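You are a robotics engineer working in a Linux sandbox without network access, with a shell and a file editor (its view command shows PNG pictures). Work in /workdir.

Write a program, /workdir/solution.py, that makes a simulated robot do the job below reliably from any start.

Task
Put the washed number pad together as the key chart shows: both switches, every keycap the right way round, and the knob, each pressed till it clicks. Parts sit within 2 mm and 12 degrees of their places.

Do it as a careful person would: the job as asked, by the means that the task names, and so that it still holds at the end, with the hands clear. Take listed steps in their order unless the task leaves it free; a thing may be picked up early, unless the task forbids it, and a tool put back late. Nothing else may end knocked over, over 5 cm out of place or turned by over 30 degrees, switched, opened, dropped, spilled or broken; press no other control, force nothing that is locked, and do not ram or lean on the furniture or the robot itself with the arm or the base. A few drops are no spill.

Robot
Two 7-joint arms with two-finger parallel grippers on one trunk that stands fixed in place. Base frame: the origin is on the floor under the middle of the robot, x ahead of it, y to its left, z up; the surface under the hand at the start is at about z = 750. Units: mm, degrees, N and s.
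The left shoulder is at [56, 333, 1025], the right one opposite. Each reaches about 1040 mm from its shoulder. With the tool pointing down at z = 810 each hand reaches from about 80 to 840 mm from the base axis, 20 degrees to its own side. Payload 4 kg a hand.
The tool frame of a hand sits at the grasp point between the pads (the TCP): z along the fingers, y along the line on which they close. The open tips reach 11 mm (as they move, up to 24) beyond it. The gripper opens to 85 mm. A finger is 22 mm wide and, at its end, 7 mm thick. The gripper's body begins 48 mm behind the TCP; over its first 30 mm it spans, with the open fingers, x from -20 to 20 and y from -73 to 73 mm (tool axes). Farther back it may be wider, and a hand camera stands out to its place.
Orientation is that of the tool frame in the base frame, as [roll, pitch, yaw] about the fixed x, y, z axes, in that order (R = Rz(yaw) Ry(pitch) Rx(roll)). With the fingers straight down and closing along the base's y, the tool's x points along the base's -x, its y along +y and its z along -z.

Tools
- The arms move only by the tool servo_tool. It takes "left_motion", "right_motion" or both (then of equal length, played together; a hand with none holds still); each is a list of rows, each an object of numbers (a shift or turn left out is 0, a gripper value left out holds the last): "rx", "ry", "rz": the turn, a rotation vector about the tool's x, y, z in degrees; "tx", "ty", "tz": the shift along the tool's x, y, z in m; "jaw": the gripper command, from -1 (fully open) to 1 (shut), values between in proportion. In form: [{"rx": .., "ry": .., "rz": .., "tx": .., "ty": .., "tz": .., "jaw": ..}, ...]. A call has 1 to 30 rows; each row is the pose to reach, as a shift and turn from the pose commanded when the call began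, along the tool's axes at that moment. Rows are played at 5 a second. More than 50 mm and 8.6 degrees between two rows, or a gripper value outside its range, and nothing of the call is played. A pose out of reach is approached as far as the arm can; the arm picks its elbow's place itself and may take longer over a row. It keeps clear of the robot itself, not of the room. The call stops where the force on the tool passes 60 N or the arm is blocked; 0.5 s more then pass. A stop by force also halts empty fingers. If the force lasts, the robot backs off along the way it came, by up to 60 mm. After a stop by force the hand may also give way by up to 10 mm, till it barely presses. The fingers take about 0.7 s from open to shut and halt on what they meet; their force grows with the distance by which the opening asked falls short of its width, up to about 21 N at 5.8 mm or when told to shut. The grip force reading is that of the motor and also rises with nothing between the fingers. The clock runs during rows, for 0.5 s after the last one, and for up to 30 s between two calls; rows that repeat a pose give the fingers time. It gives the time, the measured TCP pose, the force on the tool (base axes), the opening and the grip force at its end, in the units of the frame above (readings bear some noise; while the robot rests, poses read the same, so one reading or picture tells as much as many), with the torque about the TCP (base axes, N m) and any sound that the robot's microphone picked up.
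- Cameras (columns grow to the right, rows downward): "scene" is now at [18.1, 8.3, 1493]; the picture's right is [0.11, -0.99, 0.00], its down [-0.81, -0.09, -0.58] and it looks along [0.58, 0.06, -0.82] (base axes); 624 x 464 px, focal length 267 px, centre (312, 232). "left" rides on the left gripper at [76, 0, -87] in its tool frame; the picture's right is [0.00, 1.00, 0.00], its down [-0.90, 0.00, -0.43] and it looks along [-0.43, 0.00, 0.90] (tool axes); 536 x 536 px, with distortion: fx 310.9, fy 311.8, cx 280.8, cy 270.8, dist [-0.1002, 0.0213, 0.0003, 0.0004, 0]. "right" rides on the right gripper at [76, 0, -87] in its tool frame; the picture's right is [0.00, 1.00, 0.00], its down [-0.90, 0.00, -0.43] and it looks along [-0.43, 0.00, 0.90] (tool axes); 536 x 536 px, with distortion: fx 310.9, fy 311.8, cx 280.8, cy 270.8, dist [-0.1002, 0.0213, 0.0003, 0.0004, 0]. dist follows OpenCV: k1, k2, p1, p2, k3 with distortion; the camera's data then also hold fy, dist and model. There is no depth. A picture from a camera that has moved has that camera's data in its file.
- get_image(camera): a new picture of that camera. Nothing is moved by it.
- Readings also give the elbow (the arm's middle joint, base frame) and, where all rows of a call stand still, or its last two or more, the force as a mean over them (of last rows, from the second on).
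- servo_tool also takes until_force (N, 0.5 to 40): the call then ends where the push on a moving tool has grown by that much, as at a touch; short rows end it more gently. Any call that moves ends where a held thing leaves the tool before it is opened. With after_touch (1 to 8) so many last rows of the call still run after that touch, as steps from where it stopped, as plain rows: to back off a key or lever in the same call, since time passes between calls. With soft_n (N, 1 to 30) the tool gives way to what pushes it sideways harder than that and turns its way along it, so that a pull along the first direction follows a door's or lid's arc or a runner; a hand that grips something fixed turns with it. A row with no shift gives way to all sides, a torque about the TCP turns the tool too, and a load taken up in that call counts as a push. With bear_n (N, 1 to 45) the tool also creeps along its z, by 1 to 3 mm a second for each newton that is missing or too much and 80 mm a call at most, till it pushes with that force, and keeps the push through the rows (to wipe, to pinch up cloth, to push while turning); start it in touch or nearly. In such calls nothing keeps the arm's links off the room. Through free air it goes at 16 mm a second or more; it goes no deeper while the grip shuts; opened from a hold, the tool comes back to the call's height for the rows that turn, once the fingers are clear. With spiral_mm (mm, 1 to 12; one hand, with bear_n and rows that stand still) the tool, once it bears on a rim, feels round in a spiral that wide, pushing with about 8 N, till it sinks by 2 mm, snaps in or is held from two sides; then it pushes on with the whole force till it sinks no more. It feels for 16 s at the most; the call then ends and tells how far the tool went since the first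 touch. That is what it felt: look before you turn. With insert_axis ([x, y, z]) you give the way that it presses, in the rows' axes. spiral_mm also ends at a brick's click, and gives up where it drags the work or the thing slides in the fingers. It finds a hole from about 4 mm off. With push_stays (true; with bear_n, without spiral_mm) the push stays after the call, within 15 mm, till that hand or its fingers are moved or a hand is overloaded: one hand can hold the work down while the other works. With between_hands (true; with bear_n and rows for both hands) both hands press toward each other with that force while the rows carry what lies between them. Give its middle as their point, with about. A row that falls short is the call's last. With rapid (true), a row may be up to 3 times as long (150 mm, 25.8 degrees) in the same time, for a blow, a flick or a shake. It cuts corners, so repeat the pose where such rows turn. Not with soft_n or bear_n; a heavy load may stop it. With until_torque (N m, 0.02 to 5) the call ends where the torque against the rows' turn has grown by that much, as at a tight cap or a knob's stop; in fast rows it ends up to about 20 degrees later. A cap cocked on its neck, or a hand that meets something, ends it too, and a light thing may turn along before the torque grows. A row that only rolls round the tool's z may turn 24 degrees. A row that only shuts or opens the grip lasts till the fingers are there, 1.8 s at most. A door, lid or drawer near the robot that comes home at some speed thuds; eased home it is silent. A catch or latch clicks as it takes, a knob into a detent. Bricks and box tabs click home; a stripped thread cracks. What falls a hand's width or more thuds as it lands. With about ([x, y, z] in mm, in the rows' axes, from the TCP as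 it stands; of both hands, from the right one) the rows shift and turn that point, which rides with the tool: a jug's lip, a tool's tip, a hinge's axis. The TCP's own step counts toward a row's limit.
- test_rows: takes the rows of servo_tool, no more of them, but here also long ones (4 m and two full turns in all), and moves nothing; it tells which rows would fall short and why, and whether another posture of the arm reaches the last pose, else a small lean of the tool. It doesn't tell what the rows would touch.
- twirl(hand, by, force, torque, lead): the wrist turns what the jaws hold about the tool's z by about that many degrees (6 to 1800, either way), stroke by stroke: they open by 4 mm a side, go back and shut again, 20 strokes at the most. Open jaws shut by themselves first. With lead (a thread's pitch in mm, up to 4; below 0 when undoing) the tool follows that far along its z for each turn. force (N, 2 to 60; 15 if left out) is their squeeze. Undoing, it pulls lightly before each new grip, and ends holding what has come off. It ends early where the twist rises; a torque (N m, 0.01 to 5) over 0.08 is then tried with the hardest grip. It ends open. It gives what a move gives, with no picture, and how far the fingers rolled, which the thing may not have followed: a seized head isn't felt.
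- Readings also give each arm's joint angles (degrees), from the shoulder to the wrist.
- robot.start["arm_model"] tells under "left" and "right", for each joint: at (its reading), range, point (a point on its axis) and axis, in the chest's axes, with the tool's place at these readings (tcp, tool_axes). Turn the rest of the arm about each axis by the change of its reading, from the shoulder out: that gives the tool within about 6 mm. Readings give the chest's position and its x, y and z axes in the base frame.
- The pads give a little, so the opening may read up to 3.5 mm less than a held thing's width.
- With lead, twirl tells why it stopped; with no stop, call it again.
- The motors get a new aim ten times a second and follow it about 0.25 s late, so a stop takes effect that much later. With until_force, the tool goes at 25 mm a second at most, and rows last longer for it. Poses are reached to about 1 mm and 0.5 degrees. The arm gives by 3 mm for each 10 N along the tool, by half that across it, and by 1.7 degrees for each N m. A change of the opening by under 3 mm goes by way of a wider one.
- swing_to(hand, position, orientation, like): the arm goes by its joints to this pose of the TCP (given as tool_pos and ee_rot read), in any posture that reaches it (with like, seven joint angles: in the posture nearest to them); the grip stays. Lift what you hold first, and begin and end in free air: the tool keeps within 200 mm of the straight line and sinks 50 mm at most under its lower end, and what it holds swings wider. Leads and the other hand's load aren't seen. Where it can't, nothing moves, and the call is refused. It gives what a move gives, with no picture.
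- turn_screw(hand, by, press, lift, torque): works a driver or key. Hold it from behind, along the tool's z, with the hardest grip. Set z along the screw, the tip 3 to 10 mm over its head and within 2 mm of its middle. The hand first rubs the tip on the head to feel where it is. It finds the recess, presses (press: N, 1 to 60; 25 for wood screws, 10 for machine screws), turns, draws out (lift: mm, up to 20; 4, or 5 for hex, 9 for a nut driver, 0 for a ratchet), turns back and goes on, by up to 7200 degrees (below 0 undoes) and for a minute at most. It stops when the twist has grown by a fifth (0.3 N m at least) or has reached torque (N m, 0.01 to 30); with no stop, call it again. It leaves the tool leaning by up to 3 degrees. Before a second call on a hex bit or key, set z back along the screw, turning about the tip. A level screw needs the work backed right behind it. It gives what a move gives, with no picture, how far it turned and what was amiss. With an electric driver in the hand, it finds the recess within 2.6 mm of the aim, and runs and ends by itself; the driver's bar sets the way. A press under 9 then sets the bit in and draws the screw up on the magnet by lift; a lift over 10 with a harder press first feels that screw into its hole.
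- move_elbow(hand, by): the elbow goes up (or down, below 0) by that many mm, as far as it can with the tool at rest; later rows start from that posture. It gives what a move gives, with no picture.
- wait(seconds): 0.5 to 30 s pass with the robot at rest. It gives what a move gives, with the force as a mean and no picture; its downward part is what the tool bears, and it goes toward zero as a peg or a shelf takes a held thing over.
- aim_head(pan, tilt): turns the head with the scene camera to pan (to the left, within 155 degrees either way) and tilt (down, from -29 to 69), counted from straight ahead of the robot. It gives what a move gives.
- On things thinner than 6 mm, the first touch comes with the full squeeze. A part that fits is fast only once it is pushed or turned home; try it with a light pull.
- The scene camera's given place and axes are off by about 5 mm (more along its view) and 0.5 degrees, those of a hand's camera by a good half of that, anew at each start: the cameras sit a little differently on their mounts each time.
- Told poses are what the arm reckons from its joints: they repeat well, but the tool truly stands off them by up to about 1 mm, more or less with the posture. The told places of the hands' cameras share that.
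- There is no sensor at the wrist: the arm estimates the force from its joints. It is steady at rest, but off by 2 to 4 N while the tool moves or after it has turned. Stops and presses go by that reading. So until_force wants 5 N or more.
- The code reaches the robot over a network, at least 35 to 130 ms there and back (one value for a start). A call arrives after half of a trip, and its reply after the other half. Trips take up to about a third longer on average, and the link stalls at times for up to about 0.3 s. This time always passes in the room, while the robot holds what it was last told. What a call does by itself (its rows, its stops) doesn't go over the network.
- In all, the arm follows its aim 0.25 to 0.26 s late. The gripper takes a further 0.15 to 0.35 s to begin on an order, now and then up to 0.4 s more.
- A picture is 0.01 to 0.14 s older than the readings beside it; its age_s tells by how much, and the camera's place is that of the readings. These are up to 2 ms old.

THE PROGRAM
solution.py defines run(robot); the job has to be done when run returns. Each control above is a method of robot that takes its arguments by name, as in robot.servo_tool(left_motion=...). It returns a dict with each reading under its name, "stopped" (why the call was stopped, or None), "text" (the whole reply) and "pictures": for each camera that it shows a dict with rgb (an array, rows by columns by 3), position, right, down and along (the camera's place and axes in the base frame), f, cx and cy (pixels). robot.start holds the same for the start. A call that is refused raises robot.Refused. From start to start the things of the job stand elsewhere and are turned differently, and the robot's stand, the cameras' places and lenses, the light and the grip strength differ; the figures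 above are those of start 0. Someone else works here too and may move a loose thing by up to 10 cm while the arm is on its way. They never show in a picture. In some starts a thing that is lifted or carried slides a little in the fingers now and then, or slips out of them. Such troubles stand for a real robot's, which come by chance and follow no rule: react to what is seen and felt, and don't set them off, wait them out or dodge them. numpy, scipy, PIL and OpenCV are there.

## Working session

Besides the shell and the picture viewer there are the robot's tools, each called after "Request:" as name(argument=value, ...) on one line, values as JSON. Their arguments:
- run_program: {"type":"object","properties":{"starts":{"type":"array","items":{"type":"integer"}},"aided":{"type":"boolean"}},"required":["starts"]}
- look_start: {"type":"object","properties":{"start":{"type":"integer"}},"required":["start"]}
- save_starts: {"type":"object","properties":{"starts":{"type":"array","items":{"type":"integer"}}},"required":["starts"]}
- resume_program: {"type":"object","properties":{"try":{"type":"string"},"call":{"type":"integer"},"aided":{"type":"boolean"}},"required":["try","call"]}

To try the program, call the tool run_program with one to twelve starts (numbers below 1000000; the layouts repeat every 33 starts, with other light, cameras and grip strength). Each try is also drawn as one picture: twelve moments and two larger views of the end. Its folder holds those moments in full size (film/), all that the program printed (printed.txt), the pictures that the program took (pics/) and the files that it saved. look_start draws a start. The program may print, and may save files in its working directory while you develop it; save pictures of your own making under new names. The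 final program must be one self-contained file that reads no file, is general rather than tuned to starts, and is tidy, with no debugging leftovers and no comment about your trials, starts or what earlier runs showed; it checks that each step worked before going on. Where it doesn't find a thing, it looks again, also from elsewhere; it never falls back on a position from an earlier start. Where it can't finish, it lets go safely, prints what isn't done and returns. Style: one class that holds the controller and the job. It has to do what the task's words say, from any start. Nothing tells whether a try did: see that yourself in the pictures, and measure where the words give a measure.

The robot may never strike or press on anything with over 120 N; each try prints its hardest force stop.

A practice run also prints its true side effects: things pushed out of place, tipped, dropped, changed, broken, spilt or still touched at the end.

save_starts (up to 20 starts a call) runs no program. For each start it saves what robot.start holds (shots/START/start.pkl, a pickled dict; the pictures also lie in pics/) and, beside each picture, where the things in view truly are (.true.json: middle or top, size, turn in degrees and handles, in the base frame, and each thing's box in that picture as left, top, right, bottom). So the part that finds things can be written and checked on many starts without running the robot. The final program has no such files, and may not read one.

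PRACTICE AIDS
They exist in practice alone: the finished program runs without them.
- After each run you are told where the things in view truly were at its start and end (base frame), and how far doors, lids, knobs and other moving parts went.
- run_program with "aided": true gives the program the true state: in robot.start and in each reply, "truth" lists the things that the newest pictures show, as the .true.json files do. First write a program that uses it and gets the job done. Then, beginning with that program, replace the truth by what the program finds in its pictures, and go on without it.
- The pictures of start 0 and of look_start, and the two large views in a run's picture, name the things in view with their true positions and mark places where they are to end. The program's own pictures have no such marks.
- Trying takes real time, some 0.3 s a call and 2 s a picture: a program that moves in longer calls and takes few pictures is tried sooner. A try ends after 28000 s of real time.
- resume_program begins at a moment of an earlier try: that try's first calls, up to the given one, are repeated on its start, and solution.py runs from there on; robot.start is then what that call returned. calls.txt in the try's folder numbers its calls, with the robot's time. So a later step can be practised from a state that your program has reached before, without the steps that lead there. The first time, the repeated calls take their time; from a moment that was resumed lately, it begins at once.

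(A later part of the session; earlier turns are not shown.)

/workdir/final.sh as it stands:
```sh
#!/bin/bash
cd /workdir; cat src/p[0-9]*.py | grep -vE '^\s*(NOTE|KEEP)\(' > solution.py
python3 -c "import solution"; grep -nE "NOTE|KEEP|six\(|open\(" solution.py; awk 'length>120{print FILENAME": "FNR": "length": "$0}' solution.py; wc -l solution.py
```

```bash
cd /workdir; ./final.sh; sed -n 1,420p solution.py
```

```text
1615 solution.py
"""Puts the number pad together: two switches, seventeen keycaps, one knob.

Lengths are in mm, angles in degrees, and poses are 4 x 4 matrices in the base frame.
"""
from collections import Counter
from functools import lru_cache
from itertools import product
from types import SimpleNamespace

import cv2
import numpy as np
from scipy.ndimage import map_coordinates, maximum_filter1d
from scipy.optimize import minimize
from scipy.spatial.transform import Rotation

TABLE = 750.3           # height of the table
PLATE = 15.8            # height of the pad's plate over the table
PAD_SIZE = (92.0, 136.0)
PITCH = 19.05
CHART_SIZE = (240.0, 260.0)
CHART_SLOPE = 60.0

# The key chart: column and row of each key, counted from the back left.
CHART = {"Num": (0, 0), "/": (1, 0), "*": (2, 0), "-": (3, 0),
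         "7": (0, 1), "8": (1, 1), "9": (2, 1), "+": (3, 1.5),
         "4": (0, 2), "5": (1, 2), "6": (2, 2),
         "1": (0, 3), "2": (1, 3), "3": (2, 3), "Enter": (3, 3.5),
         "0": (0.5, 4), ".": (2, 4)}
PALE_KEYS = set("0123456789.")
# Places on the plate, in the pad's frame: x to its right, y to its back.
SITES = {key: ((col - 1.5) * PITCH, 25.4 - row * PITCH) for key, (col, row) in CHART.items()}
SITES["knob"] = (26.5, 52.1)

# The legends as pen strokes: pen width, then the strokes' points in tenths of a mm.
LEGENDS = {
    "0": (1.2, "0,52 -17,43 -22,14 -16,-14 0,-21 15,-13 21,14 17,42 0,52"),
    "1": (1.2, "-19,41 3,51 3,-20|-20,-20 24,-21"),
    "2": (1.2, "-21,38 -10,50 10,50 20,39 16,22 -14,-4 -23,-19 23,-20"),
    "3": (1.2, "-22,40 -9,51 11,49 20,37 8,18 -5,16|4,18 18,4 21,-7 10,-18 -11,-19 -24,-8"),
    "4": (1.2, "13,-22 14,52 4,49 -29,-3 27,-3"),
    "5": (1.2, "19,52 -18,52 -20,18 2,24 17,19 23,0 14,-16 -6,-20 -22,-9"),
    "6": (1.2, "18,43 9,50 -5,51 -19,41 -23,15 -17,-12 -6,-20 9,-19 19,-9 20,12 9,21 -4,20 -20,14"),
    "7": (1.2, "-24,51 23,50 -1,9 -9,-21"),
    "8": (1.2, "-6,17 -19,29 -18,45 0,52 18,45 19,30 7,17 -8,18 -22,3 -19,-15 0,-22 19,-15 22,3 7,18"),
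    "9": (1.2, "-19,-12 -10,-19 5,-19 17,-9 21,15 16,42 6,50 -10,50 -21,40 -21,19 -10,10 3,11 19,18"),
    ".": (1.4, "0,3 -5,1 -7,-4 -5,-10 0,-12 5,-10 7,-4 5,1 0,3 0,-4"),
    "/": (1.4, "7,53 -7,-22"),
    "-": (1.4, "-23,17 23,17|-23,12 23,12"),
    "+": (1.6, "-30,21 30,21|0,51 0,-9"),
    "*": (1.3, "0,51 0,30|-17,38 0,31 17,38|-12,17 0,33 12,17"),
    "Num": (0.7, "-57,-4 -56,32 -31,-5 -30,30|-16,22 -16,-2 4,-2 3,22|19,-4 18,20 54,20 54,-4|36,18 36,-4"),
    "Enter": (0.8, "-36,25 -57,26 -56,-2 -37,-3|-55,11 -40,11|-23,-4 -24,17 -6,17 -6,-3|7,25 9,-5"
                   "|35,-4 24,-1 20,16 34,18 37,9 22,5|50,-3 48,17 57,17"),
}


# ---------------------------------------------------------------- poses

def pose(shift=(0, 0, 0), turn=(0, 0, 0)):
    """A pose from a shift and a rotation vector."""
    m = np.eye(4)
    m[:3, :3] = cv2.Rodrigues(np.radians(np.asarray(turn, float)))[0]
    m[:3, 3] = shift
    return m


def flat(x, y, z, yaw=0.0):
    return pose((x, y, z), (0, 0, yaw))


def inv(m):
    out = np.eye(4)
    out[:3, :3] = m[:3, :3].T
    out[:3, 3] = -m[:3, :3].T @ m[:3, 3]
    return out


def apply(m, points):
    return np.asarray(points, float) @ m[:3, :3].T + m[:3, 3]


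def turn_of(m):
    return Rotation.from_matrix(m[:3, :3]).as_rotvec(degrees=True)


def yaw_of(m):
    return float(np.degrees(np.arctan2(m[1, 0] - m[0, 1], m[0, 0] + m[1, 1])))


def lean_of(m):
    return float(np.degrees(np.arccos(np.clip(m[2, 2], -1, 1))))


def wrap(angle, period=360.0):
    return (angle + period / 2) % period - period / 2


def raised(m, dz):
    return pose((0, 0, dz)) @ m


def apart(a, b):
    """Level distance between two poses."""
    return float(np.hypot(*(a[:2, 3] - b[:2, 3])))


def alike(a, b, distance, angle):
    return np.linalg.norm((a - b)[:3, 3]) < distance and np.linalg.norm(turn_of(inv(a) @ b)) < angle


DOWN = np.diag([-1.0, 1.0, -1.0, 1.0])     # fingers down, hand camera toward -x


def hand_pose(x, y, z, yaw=0.0, tilt=0.0):
    """Fingers down; yaw is the way the hand camera faces, and tilt leans the fingers that way."""
    return flat(x, y, z, yaw) @ DOWN @ pose(turn=(0, -tilt, 0))


# ---------------------------------------------------------------- shapes
# A solid is a list of faces, (corners, shade), in the order of painting. Faces of one shade
# have one colour, which is taken from the picture. A model is a list of solids.

def rect(w, d, z, x=0.0, y=0.0):
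    return np.array([[x - w / 2, y - d / 2, z], [x + w / 2, y - d / 2, z],
                     [x + w / 2, y + d / 2, z], [x - w / 2, y + d / 2, z]])


def ring(r, z, n=24, x=0.0, y=0.0):
    a = (np.arange(n) + 0.5) * 2 * np.pi / n
    return np.stack([x + r * np.cos(a), y + r * np.sin(a), np.full(n, z)], 1)


def walls(low, high, shade, shades=4):
    n = len(low)
    return [(np.array([low[i], low[(i + 1) % n], high[(i + 1) % n], high[i]]), f"{shade}{i * shades // n}")
            for i in range(n)]


def subdivided(corners, step=12.0):
    """Long edges need points in between, as the lens bends them."""
    return np.vstack([np.linspace(a, b, int(np.linalg.norm(b - a) // step) + 1, endpoint=False)
                      for a, b in zip(corners, np.roll(corners, -1, 0))])


def placed(solid, m):
    return [(apply(m, corners), shade) for corners, shade in solid]


def size_of(kind):
    if kind == "switch":
        return 15.2, 15.2, 15.1
    if kind == "knob":
        return 19.2, 19.2, 15.5
    return 18.1 + PITCH * (kind == "0"), 18.1 + PITCH * (kind in ("+", "Enter")), 10.2


@lru_cache(maxsize=None)
def legend(key, z):
    width, strokes = LEGENDS[key]
    ink = np.zeros((321, 321), np.uint8)
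    for stroke in strokes.split("|"):
        points = np.array([p.split(",") for p in stroke.split()], np.int32)
        cv2.polylines(ink, [points * 2 + 160], False, 1, int(width * 20) - 2)
    outlines, nesting = cv2.findContours(ink, cv2.RETR_CCOMP, cv2.CHAIN_APPROX_NONE)
    faces = [(rect(9.7, 1.15, z, 0, -5.2), "ink")]
    for outline, (_, _, _, parent) in sorted(zip(outlines, nesting[0]), key=lambda o: o[1][3]):
        outline = cv2.approxPolyDP(outline, 1.5, True)
        if cv2.contourArea(outline, True) < 0:
            outline = outline[::-1]
        faces.append((np.c_[(outline[:, 0] - 160) / 20, np.full(len(outline), z)], "ink" if parent < 0 else "top"))
    return faces


@lru_cache(maxsize=None)
def solid_of(kind, sunk=False):
    """A part, with its origin in the middle of its underside."""
    w, d, h = size_of(kind)
    if kind == "knob":
        rim, top = ring(w / 2, h - 0.8), ring(w / 2 - 1, h)
        faces = [(ring(w / 2, 0)[::-1], "under"), (ring(3.3, 0)[::-1], "socket")]
        return faces + walls(ring(w / 2, 0), rim, "side", 6) + walls(rim, top, "rim", 6) + [(top, "top")]
    if kind == "switch":
        sole, foot = rect(11.2, 11.2, 0), rect(13.8, 13.8, 2.6)
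        roof, slider = rect(11.6, 11.6, 10.3), rect(7.3, 6.1, 11.6)
        faces = [] if sunk else [(sole[::-1], "under"), *walls(sole, foot, "chamfer"),
                                 *walls(foot, rect(13.8, 13.8, 5), "foot"), (rect(w, d, 5)[::-1], "flange")]
        faces += walls(rect(w, d, 5), rect(w, d, 5.8), "housing") + [(rect(w, d, 5.8), "roof")]
        faces += walls(rect(14.5, 14.5, 5.8), roof, "housing") + [(roof, "roof")]
        faces += walls(rect(7.3, 6.1, 10.3), slider, "stem", 1) + [(slider, "slider")]
        arms = ((4.2, 1.5), (1.5, 4.2))
        for arm in arms:
            faces += walls(rect(*arm, 11.6), rect(*arm, h), "stem", 1)
        return faces + [(rect(*arm, h), "slider") for arm in arms]
    top = rect(w - 2.8, d - 2.8, h)
    faces = [(rect(w, d, 0)[::-1], "under"), (rect(4.3, 4.3, 0)[::-1], "socket")]
    return faces + walls(rect(w, d, 0), top, "side") + [(top, "top")] + legend(kind, h)


def corners_of(kind, place):
    return apply(place, np.vstack([corners for corners, _ in solid_of(kind)]))


def resting(kind, attitude):
    """The pose of a part in this attitude, with its middle over the origin and its lowest corner level with it."""
    middle = apply(attitude, (0, 0, size_of(kind)[2] / 2))
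    return flat(*-middle[:2], -corners_of(kind, attitude)[:, 2].min()) @ attitude


@lru_cache(maxsize=None)
def case_solid():
    """The pad's case, with its origin in the middle of the plate."""
    w, d = PAD_SIZE[0] - 0.6, PAD_SIZE[1] - 0.8
    edge, top = rect(w, d, -1), rect(w - 2, d - 2, 0)
    faces = walls(rect(w, d, -PLATE), edge, "case", 2) + walls(edge, top, "bevel", 1) + [(top, "plate")]
    faces = [(subdivided(corners), shade) for corners, shade in faces]
    faces += [(rect(13.9, 13.9, 0, *SITES[key]), "hole" + key) for key in CHART]
    faces += [(ring(1.2, 0, 12, x, 44), "lamp") for x in (-36, -29, -22)]
    return faces + [(rect(43, 10, 0, -18, 54.5), "skip")]


@lru_cache(maxsize=None)
def shaft_solid():
    nut, tip = ring(5.5, 1, 6), ring(2.95, 10, 16)
    faces = walls(ring(5.5, 0, 6), nut, "nut", 1) + [(nut, "nut")] + walls(ring(2.95, 1, 16), tip, "shaft", 2)
    return placed(faces + [(tip, "shaft")], flat(*SITES["knob"], 0))


@lru_cache(maxsize=None)
def chart_solid():
    """The key chart on its stand, with its origin in the middle of its lower edge."""
    w, h = CHART_SIZE
    faces = [(rect(w, h, 0, 0, h / 2), "paper"), (rect(141, 217, 0, -36, 120), "panel"),
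             (rect(87, 118, 0, -51, 84), "digits"), (ring(15, 0, 12, 4, 200), "paper")]
    return placed(faces, pose(turn=(CHART_SLOPE, 0, 0)))


def tip_of(opening):
    """How far the fingertips reach beyond the TCP."""
    return np.sqrt(57.15 ** 2 - (opening / 2 - 5.8) ** 2) - 32.75


# ---------------------------------------------------------------- fitting models to pictures

def lens_of(picture):
    return (picture["f"], picture.get("fy", picture["f"]), picture["cx"], picture["cy"],
            *picture.get("dist", np.zeros(5))[:4], *picture["rgb"].shape[:2])


def camera_of(picture):
    m = np.eye(4)
    u, _, v = np.linalg.svd(np.array([picture["right"], picture["down"], picture["along"]]).T)
    m[:3, :3], m[:3, 3] = u @ v, picture["position"]
    return m


def pixels(lens, points):
    """Where points, given in the camera's frame, show in its picture."""
    fx, fy, cx, cy, k1, k2, p1, p2 = lens[:8]
    depth = np.maximum(points[..., 2], 1.0)
    x, y = np.clip(points[..., 0] / depth, -3, 3), np.clip(points[..., 1] / depth, -3, 3)
    r = x * x + y * y
    k = 1 + k1 * r + k2 * r * r
    return np.stack([(x * k + 2 * p1 * x * y + p2 * (r + 2 * x * x)) * fx + cx,
                     (y * k + 2 * p2 * x * y + p1 * (r + 2 * y * y)) * fy + cy], -1)


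@lru_cache(maxsize=None)
def rays(lens):
    fx, fy, cx, cy, *dist, rows, cols = lens
    grid = np.dstack(np.meshgrid(np.arange(cols), np.arange(rows))).astype(float).reshape(-1, 1, 2)
    matrix = np.array([[fx, 0, cx], [0, fy, cy], [0, 0, 1]])
    plane = cv2.undistortPointsIter(grid, matrix, np.array(dist), None, None, (3, 20, 1e-9))
    return np.dstack([plane.reshape(rows, cols, 2), np.ones((rows, cols))]).astype(np.float32)


def sample(view, points, image=None):
    """The picture's values at a grid of points in the base frame."""
    at = pixels(view.lens, apply(inv(view.camera), points)).astype(np.float32)
    return cv2.remap(view.rgb if image is None else image, at[..., 0], at[..., 1], cv2.INTER_LINEAR)


def render(lens, model, seen, tile, fine):
    """Paints a model at the pose `seen` in the camera's frame.

    Gives the window of the picture, each shade's share of its pixels, and the shades' names.
    """
    eye = inv(seen)[:2, 3]
    order = model[:1] + sorted(model[1:], key=lambda s: -np.hypot(*(s[-1][0].mean(0)[:2] - eye)))
    faces = [face for solid in order for face in solid]
    at = pixels(lens, apply(seen, np.vstack([corners for corners, _ in faces])))
    full = np.array(lens[:7:-1])
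    low, high = np.clip(at.min(0) - 5, 0, full - 1).astype(int), np.clip(at.max(0) + 6, 0, full).astype(int)
    w, h = np.clip(-((low - high) // tile), 1, full // tile) * tile
    low = np.clip((low + high - (w, h)) // 2, 0, full - (w, h))
    at = np.round(((at - low + 0.5) * fine - 0.5) * 16).astype(np.int32)
    canvas, shades, first = np.zeros((h * fine, w * fine), np.uint8), {"ground": 0, "skip": 1}, 0
    for corners, shade in faces:
        outline = at[first:first + len(corners)]
        first += len(corners)
        if cv2.contourArea(outline, True) < 0:
            cv2.fillPoly(canvas, [outline], shades.setdefault(shade, len(shades)), cv2.LINE_8, 4)
    n = len(shades)
    bins = np.arange(h * w, dtype=np.int32).reshape(h, 1, w, 1) * n + canvas.reshape(h, fine, w, fine)
    share = np.bincount(bins.ravel(), minlength=h * w * n).reshape(h, w, n).astype(np.float32) / fine ** 2
    return np.s_[low[1]:low[1] + h, low[0]:low[0] + w], share, list(shades)


def tiled(image, tile):
    h, w = image.shape[:2]
    return image.reshape(h // tile, tile, w // tile, tile, -1).swapaxes(1, 2).reshape(h * w // tile ** 2, tile ** 2, -1)


def coloured(share, colours, tile):
    h, w = share.shape[:2]
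    return (tiled(share, tile) @ colours).reshape(h // tile, w // tile, tile, tile, 3).swapaxes(1, 2).reshape(h, w, 3)


def colours_of(share, image, weight, tile, even=0.5):
    """The colour of each shade, overall and tile by tile, so that shadows do no harm.

    even: how firmly the shades other than the ground keep to their overall colours.
    """
    a = tiled(share, tile)
    weighted = (a * tiled(weight, tile)).swapaxes(1, 2)
    normal, moment, eye = weighted @ a, weighted @ tiled(image, tile), np.eye(a.shape[2])
    overall = np.linalg.solve(normal.sum(0) + 0.1 * eye, moment.sum(0) + 0.1 * image.mean((0, 1)))
    pull = np.diag([0.5] + [even] * (len(eye) - 1))
    return overall, np.linalg.solve(normal + pull, moment + pull @ overall).astype(np.float32)


def fit(view, model, guess, slack, blurs=(2, 1.5, 1, 0, 0, 0), tile=16, fine=6, level=8.0, even=0.5):
    """Moves a model till it looks like the picture.

    slack: how far the guess may be off, along and about its own axes. level: the height in the
    model at which most of its edges are. Gives the pose, the shades' colours, the share of the
    model that is in view, and the misfit: the share of the picture's edges left unexplained.
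    """
    step, prior = np.zeros(6), 1 / np.square(np.maximum(slack, 1e-3))
    for blur in blurs:
        seen = inv(view.camera) @ guess @ pose(step[:3], step[3:])
        window, share, shades = render(view.lens, model, seen, tile, fine)
        image = cv2.GaussianBlur(view.rgb[window], (0, 0), blur) if blur else view.rgb[window]
        share = cv2.GaussianBlur(share, (0, 0), np.hypot(blur, 0.8))
        free = view.free[window] * np.clip(1 - 10 * share[..., 1], 0, 1)
        error = image - coloured(share, colours_of(share, image, free, tile, even)[1], tile)
        weight = free / (1 + cv2.GaussianBlur((error ** 2).mean(2) * free, (0, 0), 1.5) / 18 ** 2)
        overall, colours = colours_of(share, image, weight, tile, even)
        error = image - coloured(share, colours, tile)
        ray, eye = rays(view.lens)[window], inv(seen)[:3, 3]
        way = ray @ seen[:3, :3]
        middle = apply(seen, (0, 0, level))[2]
        depth = np.clip((level - eye[2]) / np.minimum(way[..., 2:], -0.01), middle - 60, middle + 60)
        if seen[2, 2] > -0.4:
            depth[:] = middle
        point, slope = eye + way * depth, 0
        for axis in (0, 1):
            flow = (seen[axis, :3] - ray[..., axis:axis + 1] * seen[2, :3]) * view.lens[axis] / np.maximum(depth, 20)
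            flow = np.dstack([flow, np.radians(np.cross(point, flow))]).astype(np.float32)
            slope = slope - coloured(np.gradient(share, axis=1 - axis), colours, tile)[..., None] * flow[:, :, None]
        weighted = (slope * weight[..., None, None]).reshape(-1, 6).T.astype(float) / 30 ** 2
        normal = weighted @ slope.reshape(-1, 6) + np.diag(prior)
        step += np.linalg.solve(normal, weighted @ error.ravel() - prior * step)
    body = 1 - share[..., 0]
    near = cv2.dilate(body, np.ones((5, 5))) * free
    blank = np.ones_like(share[..., :1])
    edges = image - coloured(blank, colours_of(blank, image, near, tile)[1], tile)
    left, whole = (((values ** 2).sum(2) * near).sum() for values in (error, edges))
    return SimpleNamespace(pose=guess @ pose(step[:3], step[3:]), colours=dict(zip(shades, overall)),
                           misfit=float(left / (whole + 1e-6)) if near.sum() > 20 else 1.0,
                           shown=float((body * view.free[window]).sum() / (body.sum() + 1e-6)))


# ---------------------------------------------------------------- finding things in pictures

NOMINAL_MOUNT = pose((76.5, 0, -87), (0, -25.5, 0)) @ flat(0, 0, 0, 90)
# The outline of an open finger as the hand camera sees it, in the tool's frame.
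FINGER_EDGES = np.array([[(-11, 42.86, -24), (-11, 42.86, 5)], [(-6, 42.72, 11), (7, 42.72, 11)],
                         [(9.7, 43.5, 9.25), (9.7, 49, 9.25)], [(11, 49.08, 7), (11, 49.08, 2)],
                         [(-11.2, 46, -25.8), (-11.2, 43.5, -25.8)]])
CLOTH, PAPER, GREY, DARK = (230, 85, 35), (150, 140, 130), (85, 80, 90), (50, 50, 55)


def mount_of(pictures):
    """Where a hand camera truly sits on its tool, and how plainly the open fingers showed it."""
    lens = lens_of(pictures[0])
    grey = np.max([cv2.cvtColor(p["rgb"], cv2.COLOR_RGB2GRAY) for p in pictures], 0).astype(np.float32)
    grey = np.minimum(grey / np.median(grey[:300]), 1)
    lines = np.linspace(FINGER_EDGES[:, 0], FINGER_EDGES[:, 1], 10, axis=1)
    lines = np.stack([lines, (lines * (1, -1, 1))[:, ::-1]], 1)

    def dullness(shift, image, blur):
        at = pixels(lens, apply(inv(NOMINAL_MOUNT), lines[:5 if blur < 3 else 3] - shift))
        along = np.gradient(at, axis=2)
        across = along[..., ::-1] * (blur, -blur) / np.linalg.norm(along, axis=3, keepdims=True)
        inner, outer = (map_coordinates(image, side.reshape(-1, 2).T[::-1], order=1)
                        for side in (at - across, at + across))
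        return (inner - outer).mean()

    shift = np.zeros(3)
    for blur in (9, 4, 2, 0.8):
        options = {"initial_simplex": shift + np.eye(4, 3) * blur / 3, "xatol": 0.01}
        found = minimize(dullness, shift, (cv2.GaussianBlur(grey, (0, 0), blur), blur), "Nelder-Mead", options=options)
        shift = found.x
    return pose(shift) @ NOMINAL_MOUNT, -found.fun


def view_of(picture, tool=None, mount=None, opening=0.0):
    """A picture with its camera's true place, and with the hand's own fingers masked."""
    lens, free = lens_of(picture), np.ones(picture["rgb"].shape[:2], np.float32)
    if tool is not None:
        w, tip = opening / 2, tip_of(opening)
        finger = [(x, w + y, tip + z) for x in (-12, 12) for y, z in ((-1, 0), (9, 0), (-1, -60), (48, -42))]
        body = [(x, y, -52) for x in (-20, 20) for y in (0, 75)]
        for points in (finger, body):
            for side in (1, -1):
                at = pixels(lens, apply(inv(mount), np.array(points) * (1, side, 1)))
                cv2.fillConvexPoly(free, cv2.convexHull(np.vstack([at, at + (0, 300)]).astype(np.int32)), 0)
    camera = camera_of(picture) if tool is None else tool @ mount
    return SimpleNamespace(rgb=picture["rgb"].astype(np.float32), lens=lens, camera=camera, free=free)
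```

```bash
cd /workdir; sed -n 420,800p solution.py
```

```text
def outline(view, things):
    """The pixels that these things cover, each given by its corners."""
    inside = np.zeros(view.free.shape, np.uint8)
    for corners in things:
        at = pixels(view.lens, apply(inv(view.camera), corners))
        cv2.fillConvexPoly(inside, cv2.convexHull(np.round(at).astype(np.int32)), 1)
    return inside


def grid(xs, ys, z=0.0):
    x, y = np.meshgrid(xs, ys)
    return np.stack([x, y, np.full(x.shape, z)], -1)


def patch(middle, reach, step):
    steps = np.arange(-round(reach / step), round(reach / step) + 1) * step
    return grid(steps, steps) + middle


def peaks(score, least, size):
    """Rows and columns of the local maxima, the highest first."""
    at = np.argwhere((score > least) & (score >= cv2.dilate(score, np.ones((size, size)))))
    return sorted(map(tuple, at), key=lambda i: -score[i])


def greyness(view):
    """For each pixel, from near 0 on the cloth to 1 on things without colour."""
    return np.minimum((view.rgb[..., 2] + 15) / (view.rgb[..., 0] + 15), 1)


def likeliest(view, image, points, colours, z, yaws):
    """The level poses at which an image is most like these coloured points."""
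    places = grid(np.arange(300, 1000, 10), np.arange(-700, 700, 10), z)
    image = cv2.GaussianBlur(image, (0, 0), 1.5)
    colours = colours - colours.mean(0)
    scores = []
    for yaw in yaws:
        seen = sample(view, places.reshape(-1, 1, 3) + apply(flat(0, 0, 0, yaw), points), image)
        seen -= seen.mean(1, keepdims=True)
        spread = np.sqrt(((seen ** 2).mean((1, 2)) + 100) * (colours ** 2).mean())
        scores.append(((seen * colours).mean((1, 2)) / spread).reshape(places.shape[:2]))
    best = np.argmax(scores, 0)
    return [(flat(*places[i], yaws[best[i]]), scores[best[i]][i]) for i in peaks(np.max(scores, 0), 0.5, 15)[:4]]


def find_chart(view):
    points = grid(np.arange(-114, 120, 19), np.arange(18, 260, 19)).reshape(-1, 3)
    x, y = points[:, :2].T
    panel = (abs(x + 36) < 70) & (abs(y - 120) < 108) & ~((abs(x + 51) < 40) & (abs(y - 84) < 59))
    points, colours = apply(pose(turn=(CHART_SLOPE, 0, 0)), points), np.where(panel[:, None], DARK, PAPER)
    before = grid(np.arange(-114, 120, 19), [-15])[0]
    found = likeliest(view, view.rgb, np.vstack([points, before]), np.vstack([colours, [CLOTH] * len(before)]),
                      TABLE, range(-135, -44, 15))
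    if found and found[0][1] > 0.65:
        return fit(view, [chart_solid()], found[0][0], (15, 15, 0, 0, 0, 10), (3, 3, 2, 2, 1, 1, 0), 32, 2, 100).pose
    return None


def find_pads(view):
    """Poses where the pad may be, the likeliest first."""
    inside = grid(np.linspace(-36, 36, 5), np.linspace(-58, 58, 7)).reshape(-1, 3)
    around = subdivided(rect(PAD_SIZE[0] + 28, PAD_SIZE[1] + 28, -PLATE / 2), 20)
    points, counts, found = np.vstack([inside, around]), (len(inside), len(around)), []
    hue = np.dstack([255 * np.minimum(greyness(view), 0.7)] * 3)
    for image, colours in ((view.rgb, (GREY, CLOTH)), (hue, ([200] * 3, [50] * 3))):
        found += likeliest(view, image, points, np.repeat(colours, counts, 0), TABLE + PLATE, range(-170, 0, 10))[:3]
    return [place for place, _ in found]


def oddness(view, points, shadow=0.8):
    """How much a grid of points 1 mm apart stands out from the cloth, and where that can be told.

    shadow: down to this share of the cloth's brightness, a point is taken for cloth.
    """
    image = np.clip(sample(view, points), 0, 255).astype(np.uint8)
    shown = sample(view, points, view.free) > 0.99
    red, _, blue = np.moveaxis(image.astype(np.float32), 2, 0)
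    cloth = (shown & (red > 50) & (red > np.where(red > 240, 1.2, 1.6) * blue)).astype(np.float32)
    filling = cv2.blur(image * cloth[..., None], (71, 71)) + 1e-3 * np.array(CLOTH)
    filling /= cv2.blur(cloth, (71, 71))[..., None] + 1e-3
    ground = cv2.medianBlur(np.where(cloth[..., None] > 0, image, filling).astype(np.uint8), 51).astype(np.float32)
    darker = 0.8 * (1 - red / (shadow * ground[..., 0] + 1))
    paler = (blue + 10) / (red + 10) - np.maximum((ground[..., 2] + 10) / (ground[..., 0] + 10), 0.5)
    return np.minimum(np.maximum(darker, 0) + np.maximum(paler, 0), 0.4) * shown, shown


def disc(width):
    return cv2.getStructuringElement(cv2.MORPH_ELLIPSE, (width, width))


def on_a_line(odd, row, col):
    """Whether what stands out here runs on to both sides, as a cable or an edge does."""
    around = cv2.warpPolar(odd, (36, 72), (int(col), int(row)), 36, cv2.INTER_LINEAR + cv2.WARP_FILL_OUTLIERS)
    ways = 5 * np.flatnonzero(maximum_filter1d(around, 5, 0, mode="wrap")[:, 6:].min(1) > 0.3)
    return len(ways) > 0 and abs(wrap(ways - ways[:, None])).max() > 135


def spots(odd, shown):
    """Rows and columns of the patches that are about as large as a part."""
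    filled = cv2.morphologyEx(cv2.GaussianBlur(odd, (0, 0), 1), cv2.MORPH_CLOSE, disc(9))
    thick = cv2.morphologyEx(filled, cv2.MORPH_OPEN, disc(11))
    small = thick - cv2.dilate(cv2.morphologyEx(thick, cv2.MORPH_OPEN, disc(37)), disc(17))
    score = cv2.GaussianBlur(np.maximum(small, 0), (0, 0), 7)
    whole = cv2.erode(shown.astype(np.uint8), disc(31))
    return [i for i in peaks(score, 0.05, 17) if whole[i] and not on_a_line(odd, *i)]


SPOT = np.hypot(*np.mgrid[-14:15, -14:15]) < 14.3     # the middle of a keycap, in half mm
SHADING = np.linalg.qr(np.array([np.prod((np.argwhere(SPOT) - 14.0) ** powers, 1) for powers in
                                 ((0, 0), (1, 0), (0, 1), (2, 0), (1, 1), (0, 2))]).T)[0].astype(np.float32)
LEGEND_YAWS = range(0, 360, 10)


def centred(rows, noise=0.0):
    """Takes smooth shading out of rows of SPOT's pixels, and scales them to length one."""
    rows = rows - rows @ SHADING @ SHADING.T
    return rows / np.sqrt((rows ** 2).sum(1, keepdims=True) + rows.shape[1] * noise ** 2 + 1e-9)


@lru_cache(maxsize=None)
def legend_prints(key, blur):
    """A legend at every yaw, as it looks through a blur given in tenths of a mm."""
    prints = []
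    for yaw in LEGEND_YAWS:
        ink = np.zeros((145, 145), np.float32)
        for corners, shade in placed(legend(key, 0), flat(7.2, 7.2, 0, yaw)):
            cv2.fillPoly(ink, [np.round(corners[:, :2] * 10).astype(np.int32)], float(shade == "ink"))
        prints.append(cv2.GaussianBlur(ink, (0, 0), blur)[2::5, 2::5][SPOT])
    return centred(np.array(prints))


def read_legend(view, face, keys, reach=8):
    """Tries legends near the origin of the plane `face`: (likeness, key, the cap's pose), best first."""
    image = sample(view, apply(face, patch((0, 0, 0), reach + 7, 0.5)))[..., :2].mean(2)
    blur = max(3, round(np.linalg.norm((view.camera - face)[:3, 3]) / view.lens[0] * 8))
    light, dark = (cv2.morphologyEx(cv2.GaussianBlur(image, (0, 0), 0.7), way, disc(2 * blur + 1))
                   for way in (cv2.MORPH_CLOSE, cv2.MORPH_OPEN))
    inks = [np.lib.stride_tricks.sliding_window_view(ink, SPOT.shape)[:, :, SPOT]
            for ink in (image - dark, -100 * image / (light + 10))]
    inks, found = [centred(ink.reshape(-1, SPOT.sum()), 2.5) for ink in inks], []
    for key in keys:
        likeness = (inks[key in PALE_KEYS] @ legend_prints(key, blur).T).reshape(4 * reach + 1, 4 * reach + 1, -1)
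        y, x, turn = np.unravel_index(likeness.argmax(), likeness.shape)
        found.append((float(likeness.max()), key,
                      face @ flat(x / 2 - reach, y / 2 - reach, -size_of(key)[2], LEGEND_YAWS[turn])))
    return sorted(found, key=lambda f: -f[0])


def shows_cap(view, key, place):
    """Whether this keycap is at this pose."""
    found = read_legend(view, place @ flat(0, 0, size_of(key)[2]), CHART, 3)
    likeness, _, seen = next(f for f in found if f[1] == key)
    return likeness > max(0.6, found[0][0] - 0.02) and alike(seen, place, 1.9, 12)


def fit_part(view, kind, guess, slack=(4, 4, 0, 0, 0, 15), blurs=(2, 1.5, 1, 0, 0)):
    part = fit(view, [solid_of(kind)], guess, slack, blurs)
    part.kind = kind
    return part


def nearest_switch(view, guesses, reach):
    """Of these poses, shifted by up to `reach`, the one where a dark housing with a red slider shows best."""
    found = []
    for guess in guesses:
        seen = inv(view.camera) @ guess
        (rows, cols), share, shades = render(view.lens, [solid_of("switch")], seen, 2, 2)
        red = share @ np.float32([{"ground": 200, "slider": 170, "stem": 90}.get(shade, 45) for shade in shades])
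        n = round(reach * view.lens[0] / seen[2, 3])
        image = np.pad(view.rgb[..., 0], n, "edge")[rows.start:rows.stop + 2 * n, cols.start:cols.stop + 2 * n]
        _, likeness, _, at = cv2.minMaxLoc(cv2.matchTemplate(image, red, cv2.TM_CCOEFF_NORMED))
        axes = pixels(view.lens, apply(seen, np.eye(3) * (1, 1, 0) + (0, 0, 8)))
        found.append((likeness, guess @ flat(*np.linalg.solve((axes[:2] - axes[2]).T, np.subtract(at, n)), 0)))
    return max(found, key=lambda f: f[0])[1]


def along_sight(view, point, height):
    """The place on the table under where the line of sight to a point is this high."""
    way = view.camera[:3, 3] - point
    return flat(*(point + way * (TABLE + height - point[2]) / way[2])[:2], TABLE)


def upright_part(view, point):
    """The part that stands upright on the table near this point, or None."""
    caps = []
    for likeness, key, guess in read_legend(view, raised(along_sight(view, point, 6), size_of("1")[2]), CHART, 11)[:6]:
        if likeness > 0.65 and (not caps or likeness > caps[0].likeness - 0.1):
            cap = fit_part(view, key, guess)
            top, ink, cap.likeness = cap.colours["top"], cap.colours["ink"], likeness
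            if top[2] > 0.6 * top[0] and abs(top[0] - ink[0]) > 0.2 * top[0]:
                caps.append(cap)
    cap = min(caps, key=lambda c: c.misfit - c.likeness, default=None)
    if cap and cap.misfit < (0.5 if cap.likeness > 0.85 else 0.3):
        return cap
    blurs = np.array([2, 2, 1.2, 1.2, 0.8]) * view.lens[0] / np.linalg.norm(view.camera[:3, 3] - point)
    knob = fit(view, [solid_of("knob")], along_sight(view, point, 13), (4, 4, 0, 0, 0, 0), blurs, tile=64, fine=3)
    knob = fit_part(view, "knob", knob.pose, (4, 4, 0, 0, 0, 0))
    if knob.misfit < 0.28 and knob.colours["top"][2] > 0.8 * knob.colours["top"][0]:
        return knob
    switch = nearest_switch(view, [flat(*point[:2], TABLE, yaw) for yaw in range(0, 90, 10)], 7)
    switch = min((fit_part(view, "switch", switch @ flat(0, 0, 0, yaw), blurs=(1, 1, 0, 0)) for yaw in (0, 90)),
                 key=lambda s: s.misfit)
    red = {shade: colour[0] - colour[2] for shade, colour in switch.colours.items()}
    return switch if switch.misfit < 0.5 and red["roof"] < min(red["ground"], red["slider"]) - 25 else None


def foreignness(view, kind, place):
    """By how much the hue inside a part's outline is farther from the cloth's than the hue round it."""
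    inside, free = outline(view, [corners_of(kind, place)]), view.free > 0
    around = cv2.dilate(inside, disc(25)) > cv2.dilate(inside, disc(9))
    grey = greyness(view)
    return np.quantile(np.r_[grey[(inside > 0) & free], 0], 0.8) - np.quantile(np.r_[grey[around & free], 1], 0.7)


def lying_part(views, point, kind, expected):
    """The way, upright or toppled, in which a part of this kind best explains what lies near a point."""
    def fitted(rest, place, view, blurs):
        solid = placed(solid_of(kind), rest)
        if kind == "switch" and (inv(place @ rest) @ view.camera)[2, 3] < 5:
            solid = solid[::-1]
        if kind == "knob" and abs(rest[2, 2]) < 0.5:
            solid = [(corners, shade + str(i) * ("side" in shade)) for i, (corners, shade) in enumerate(solid)]
        found = fit(view, [solid], place, (4, 4, 0, 0, 0, 15), blurs, tile=12, fine=4, even=100)
        dark, light = (max([colour[0] for shade, colour in found.colours.items() if shade.startswith(name)], default=0)
                       for name in (("housing", "foot") if kind == "switch" else ("socket", "under")))
        if dark > 0 and light > 0:
            found.misfit += 0.2 * np.clip(dark / light - 0.85, -0.3, 0.3)
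        return found

    points, ways = patch((*point[:2], TABLE + 7), 60, 1), []
    odd = sum(oddness(view, points, 0.3)[0] for view in views) ** 2 + 1e-6
    for _ in range(6):
        near = np.linalg.norm(points - point, axis=2) < 0.65 * max(size_of(kind)) + 4
        point = np.average(points[near], 0, odd[near])
    for lean in {"switch": (0, 68, 90, 112, 135), "knob": (0, 90, 180)}.get(kind, (0, 98, 180)):
        for spin, yaw in product((0, 90, 180, 270) if lean == 98 else [0], range(0, 360, 30)):
            rest = resting(kind, pose(turn=(lean, 0, 0)) @ flat(0, 0, 0, spin))
            fits = [fitted(rest, flat(*point[:2], TABLE, yaw), views[0], (3, 2, 1.5, 1))]
            for view in views[::-1]:
                fits.append(fitted(rest, fits[-1].pose, view, (1, 0)))
            ways.append(SimpleNamespace(kind=kind, pose=fits[-1].pose @ rest, distance=np.inf, likeness=0.0,
                                        misfit=np.mean([f.misfit for f in fits[1:]])))
    return min(ways, key=lambda part: part.misfit - 0.03 * part.pose[:3, 2] @ expected[:3, 2])


def strangeness(view, model, place):
    """For each pixel, the share of its surroundings that neither the pad's model nor light and shade explain."""
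    def spread(values, reach):
        return cv2.GaussianBlur(values, (0, 0), reach * view.lens[0] / seen[2, 3])

    seen = inv(view.camera) @ place
    window, share, shades = render(view.lens, model, seen, 24, 3)
    image, share = cv2.GaussianBlur(view.rgb[window], (0, 0), 0.7), cv2.GaussianBlur(share, (0, 0), 1.2)
    tops = share @ np.float32([shade.endswith(("top", "ink")) for shade in shades])
    floor, mottled = (share @ np.float32([shade.startswith(names) for shade in shades])
                      for names in (("plate", "housing", "roof", "stem", "slider"), ("hole", "skip")))
    level = trust = view.free[window] * (tops + floor + mottled > 0.9)
    expected = np.maximum(share @ colours_of(share, image, view.free[window], 24)[0], 1).astype(np.float32)
    gain = np.log((image.mean(2) + 1) / expected.mean(2))
    for _ in range(3):
        light = spread(gain * trust, 20) / (spread(trust, 20) + 1e-3)
        trust = level / (1 + ((gain - light) / 0.15) ** 2)
    shadow = np.minimum(20 * spread(tops, 9), 1.5) * (tops < 0.5)
    light = np.exp(np.clip(gain, light - shadow, light))[..., None]
    brightest, darkest = (light * way(expected, disc(3)) + 20 for way in (cv2.dilate, cv2.erode))
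    off = np.log(np.maximum((image + 20) / brightest, darkest / (image + 20)).max(2))
    off = np.clip((off - 0.18 - 0.3 * mottled) / 0.2, 0, 1)
    out = np.zeros(view.free.shape, np.float32)
    off = spread(off * level, 7) / (spread(level, 7) + 0.2)
    out[window] = np.maximum(off - np.quantile(np.r_[off[level > 0], 0], 0.6), 0)
    return out


# ---------------------------------------------------------------- what an arm can do

HANDS = {"left": 1, "right": -1}
SHOULDER = np.array([60.0, 330.0, 1025.0])
UPPER_ARM, FOREARM, WRIST = 421.0, 314.0, 309.5
FINGERTIP = 24.3        # how far nearly shut fingers reach beyond the TCP
TILTS = (0, 8, -8, 15, -15, 22, -22, 30, -30, -37, -44)
DETOURS = ((0, 0, 0), (-60, 0, 0), (-60, 60, 0), (-140, 0, 0), (-140, 60, 60), (-240, 0, 0), (-80, 0, 240), (0, 0, 280))
# The hand above its fingers as balls: x, y, z in the tool's frame, and radius.
HAND_BALLS = np.array([(0, 40, -58, 24), (0, -40, -58, 24), (0, 0, -100, 40), (80, 0, -100, 20), (-45, 0, -115, 18),
                       (56, 30, -152, 20), (56, -30, -152, 20), (0, 0, -150, 42), (0, 0, -200, 45),
                       (0, 0, -255, 50), (0, 0, -310, 62)], float)


def posture(hand, tool):
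    """With the elbow up: the wrist's roll from its stop, and the margin left to the arm's limits."""
    span = apply(tool, (0, 0, -WRIST)) - SHOULDER * (1, HANDS[hand], 1)
    length = np.linalg.norm(span)
    out = span / length
    up = np.array([0, 0, 1]) - out[2] * out
    along = np.clip((FOREARM ** 2 - UPPER_ARM ** 2 + length ** 2) / (2 * length * FOREARM), -1, 1)
    to_elbow = np.sqrt(1 - along ** 2) * up / np.linalg.norm(up) - along * out
    elbow_out = (span + FOREARM * to_elbow)[:2] @ span[:2] / np.linalg.norm(span[:2])
    to_elbow = to_elbow @ tool[:3, :3]
    roll = np.degrees(np.arctan2(HANDS[hand] * to_elbow[1], to_elbow[0])) % 360
    bend = np.degrees(np.arccos(-to_elbow[2]))
    return roll, min(718 - length, elbow_out - 30, roll - 10, 335 - roll, bend - 18, 112 - bend)


def between(hand, start, goal, shares):
    """Tool poses on the straight way, turning the way that the wrist allows."""
    def parts(tool):
        upright = tool @ DOWN
        yaw = yaw_of(upright)
        return np.r_[tool[:3, 3], turn_of(upright @ flat(0, 0, 0, -yaw)), yaw]

    a, b = parts(start), parts(goal)
    rolled = HANDS[hand] * (posture(hand, goal)[0] - posture(hand, start)[0])
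    b[6] = a[6] + rolled + wrap(b[6] - a[6] - rolled)
    return [pose(p[:3], p[3:6]) @ flat(0, 0, 0, p[6]) @ DOWN for p in a + np.outer(shares, b - a)]


def row_of(step):
    """A step of the tool as a row for servo_tool."""
    return dict(zip(("tx", "ty", "tz", "rx", "ry", "rz"), np.r_[step[:3, 3] / 1000, turn_of(step)].tolist()))


def fingers_at(place, yaw, tilt, inset):
    """The tool's pose with its lowest fingertip corner level with `place`.

    Leaning fingers are moved by up to `inset`, so that this corner comes nearer to the place.
    """
    shift = np.clip(tilt / 12, -1, 1) * inset
    rise = (11 - abs(shift)) * abs(np.sin(np.radians(tilt)))
    return hand_pose(*(place + (0, 0, rise)), yaw, tilt) @ pose((-shift, 0, -FINGERTIP))


def overshoots(shift, tilt):
    """Whether leaning fingers, moved aside by `shift`, would pass over a part with their raised corners."""
    return shift * tilt < -70


def lowest_tip(tool):
    return apply(tool, rect(22, 0, FINGERTIP))[:, 2].min()


def gap_to(points, place, size):
    """Level distances from points to a rectangle."""
    beyond = abs(apply(inv(place), points)[..., :2]) - np.array(size[:2]) / 2
    return np.linalg.norm(np.maximum(beyond, 0), axis=-1) + np.minimum(beyond.max(-1), 0)


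def room_for(tool, shut, opening, boxes):
    """The level gap that is left between the fingers, as they move between two openings, and the boxes."""
    across = np.linspace(shut / 2, opening / 2 + 7, 8)
    fingers = apply(tool, [grid(np.linspace(-11, 11, 7), np.r_[across, -across], FINGERTIP - z) for z in (0, 12, 24)])
    return min(gap_to(fingers[fingers[..., 2] < top[2, 3] + 0.5], top, size).min(initial=np.inf) for top, size in boxes)


# ---------------------------------------------------------------- the job

# Each step puts a kind of part on a site; the stages follow the chart's order.
# The new switches and their neighbours get their caps first, while there is room to take them off again.
SWITCH_STEPS = [("switch", "Num"), ("switch", "Enter")]
STAGES = [SWITCH_STEPS] + [[(kind, kind) for kind in kinds.split()]
                           for kinds in ("Num Enter", "7 3 .", "/ +", "* - 8 9 4 5 6 1 2 0", "knob")]
CARRY = TABLE + PLATE + 22      # a carried part's underside stays this high
ALOFT = TABLE + 290             # from this height up, a hand passes over everything
CLOSE = 240.0                   # from nearer than this, legends are read for certain


def habit_of(kind):
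    """How high a part is gripped, how high over the plate it is let go and sits, and how hard it is pressed."""
    grip, release, seat, force = {"switch": (7, -2, -5, 22), "knob": (4, 4, 0, 20)}.get(kind, (4, None, 6, 15))
    return SimpleNamespace(grip=grip, release=release, seat=seat, force=force)


def top_of(kind):
    return habit_of(kind).seat + size_of(kind)[2]


def middle_of(part):
    return apply(part.pose, (0, 0, size_of(part.kind)[2] / 2))


class Setback(Exception):
```

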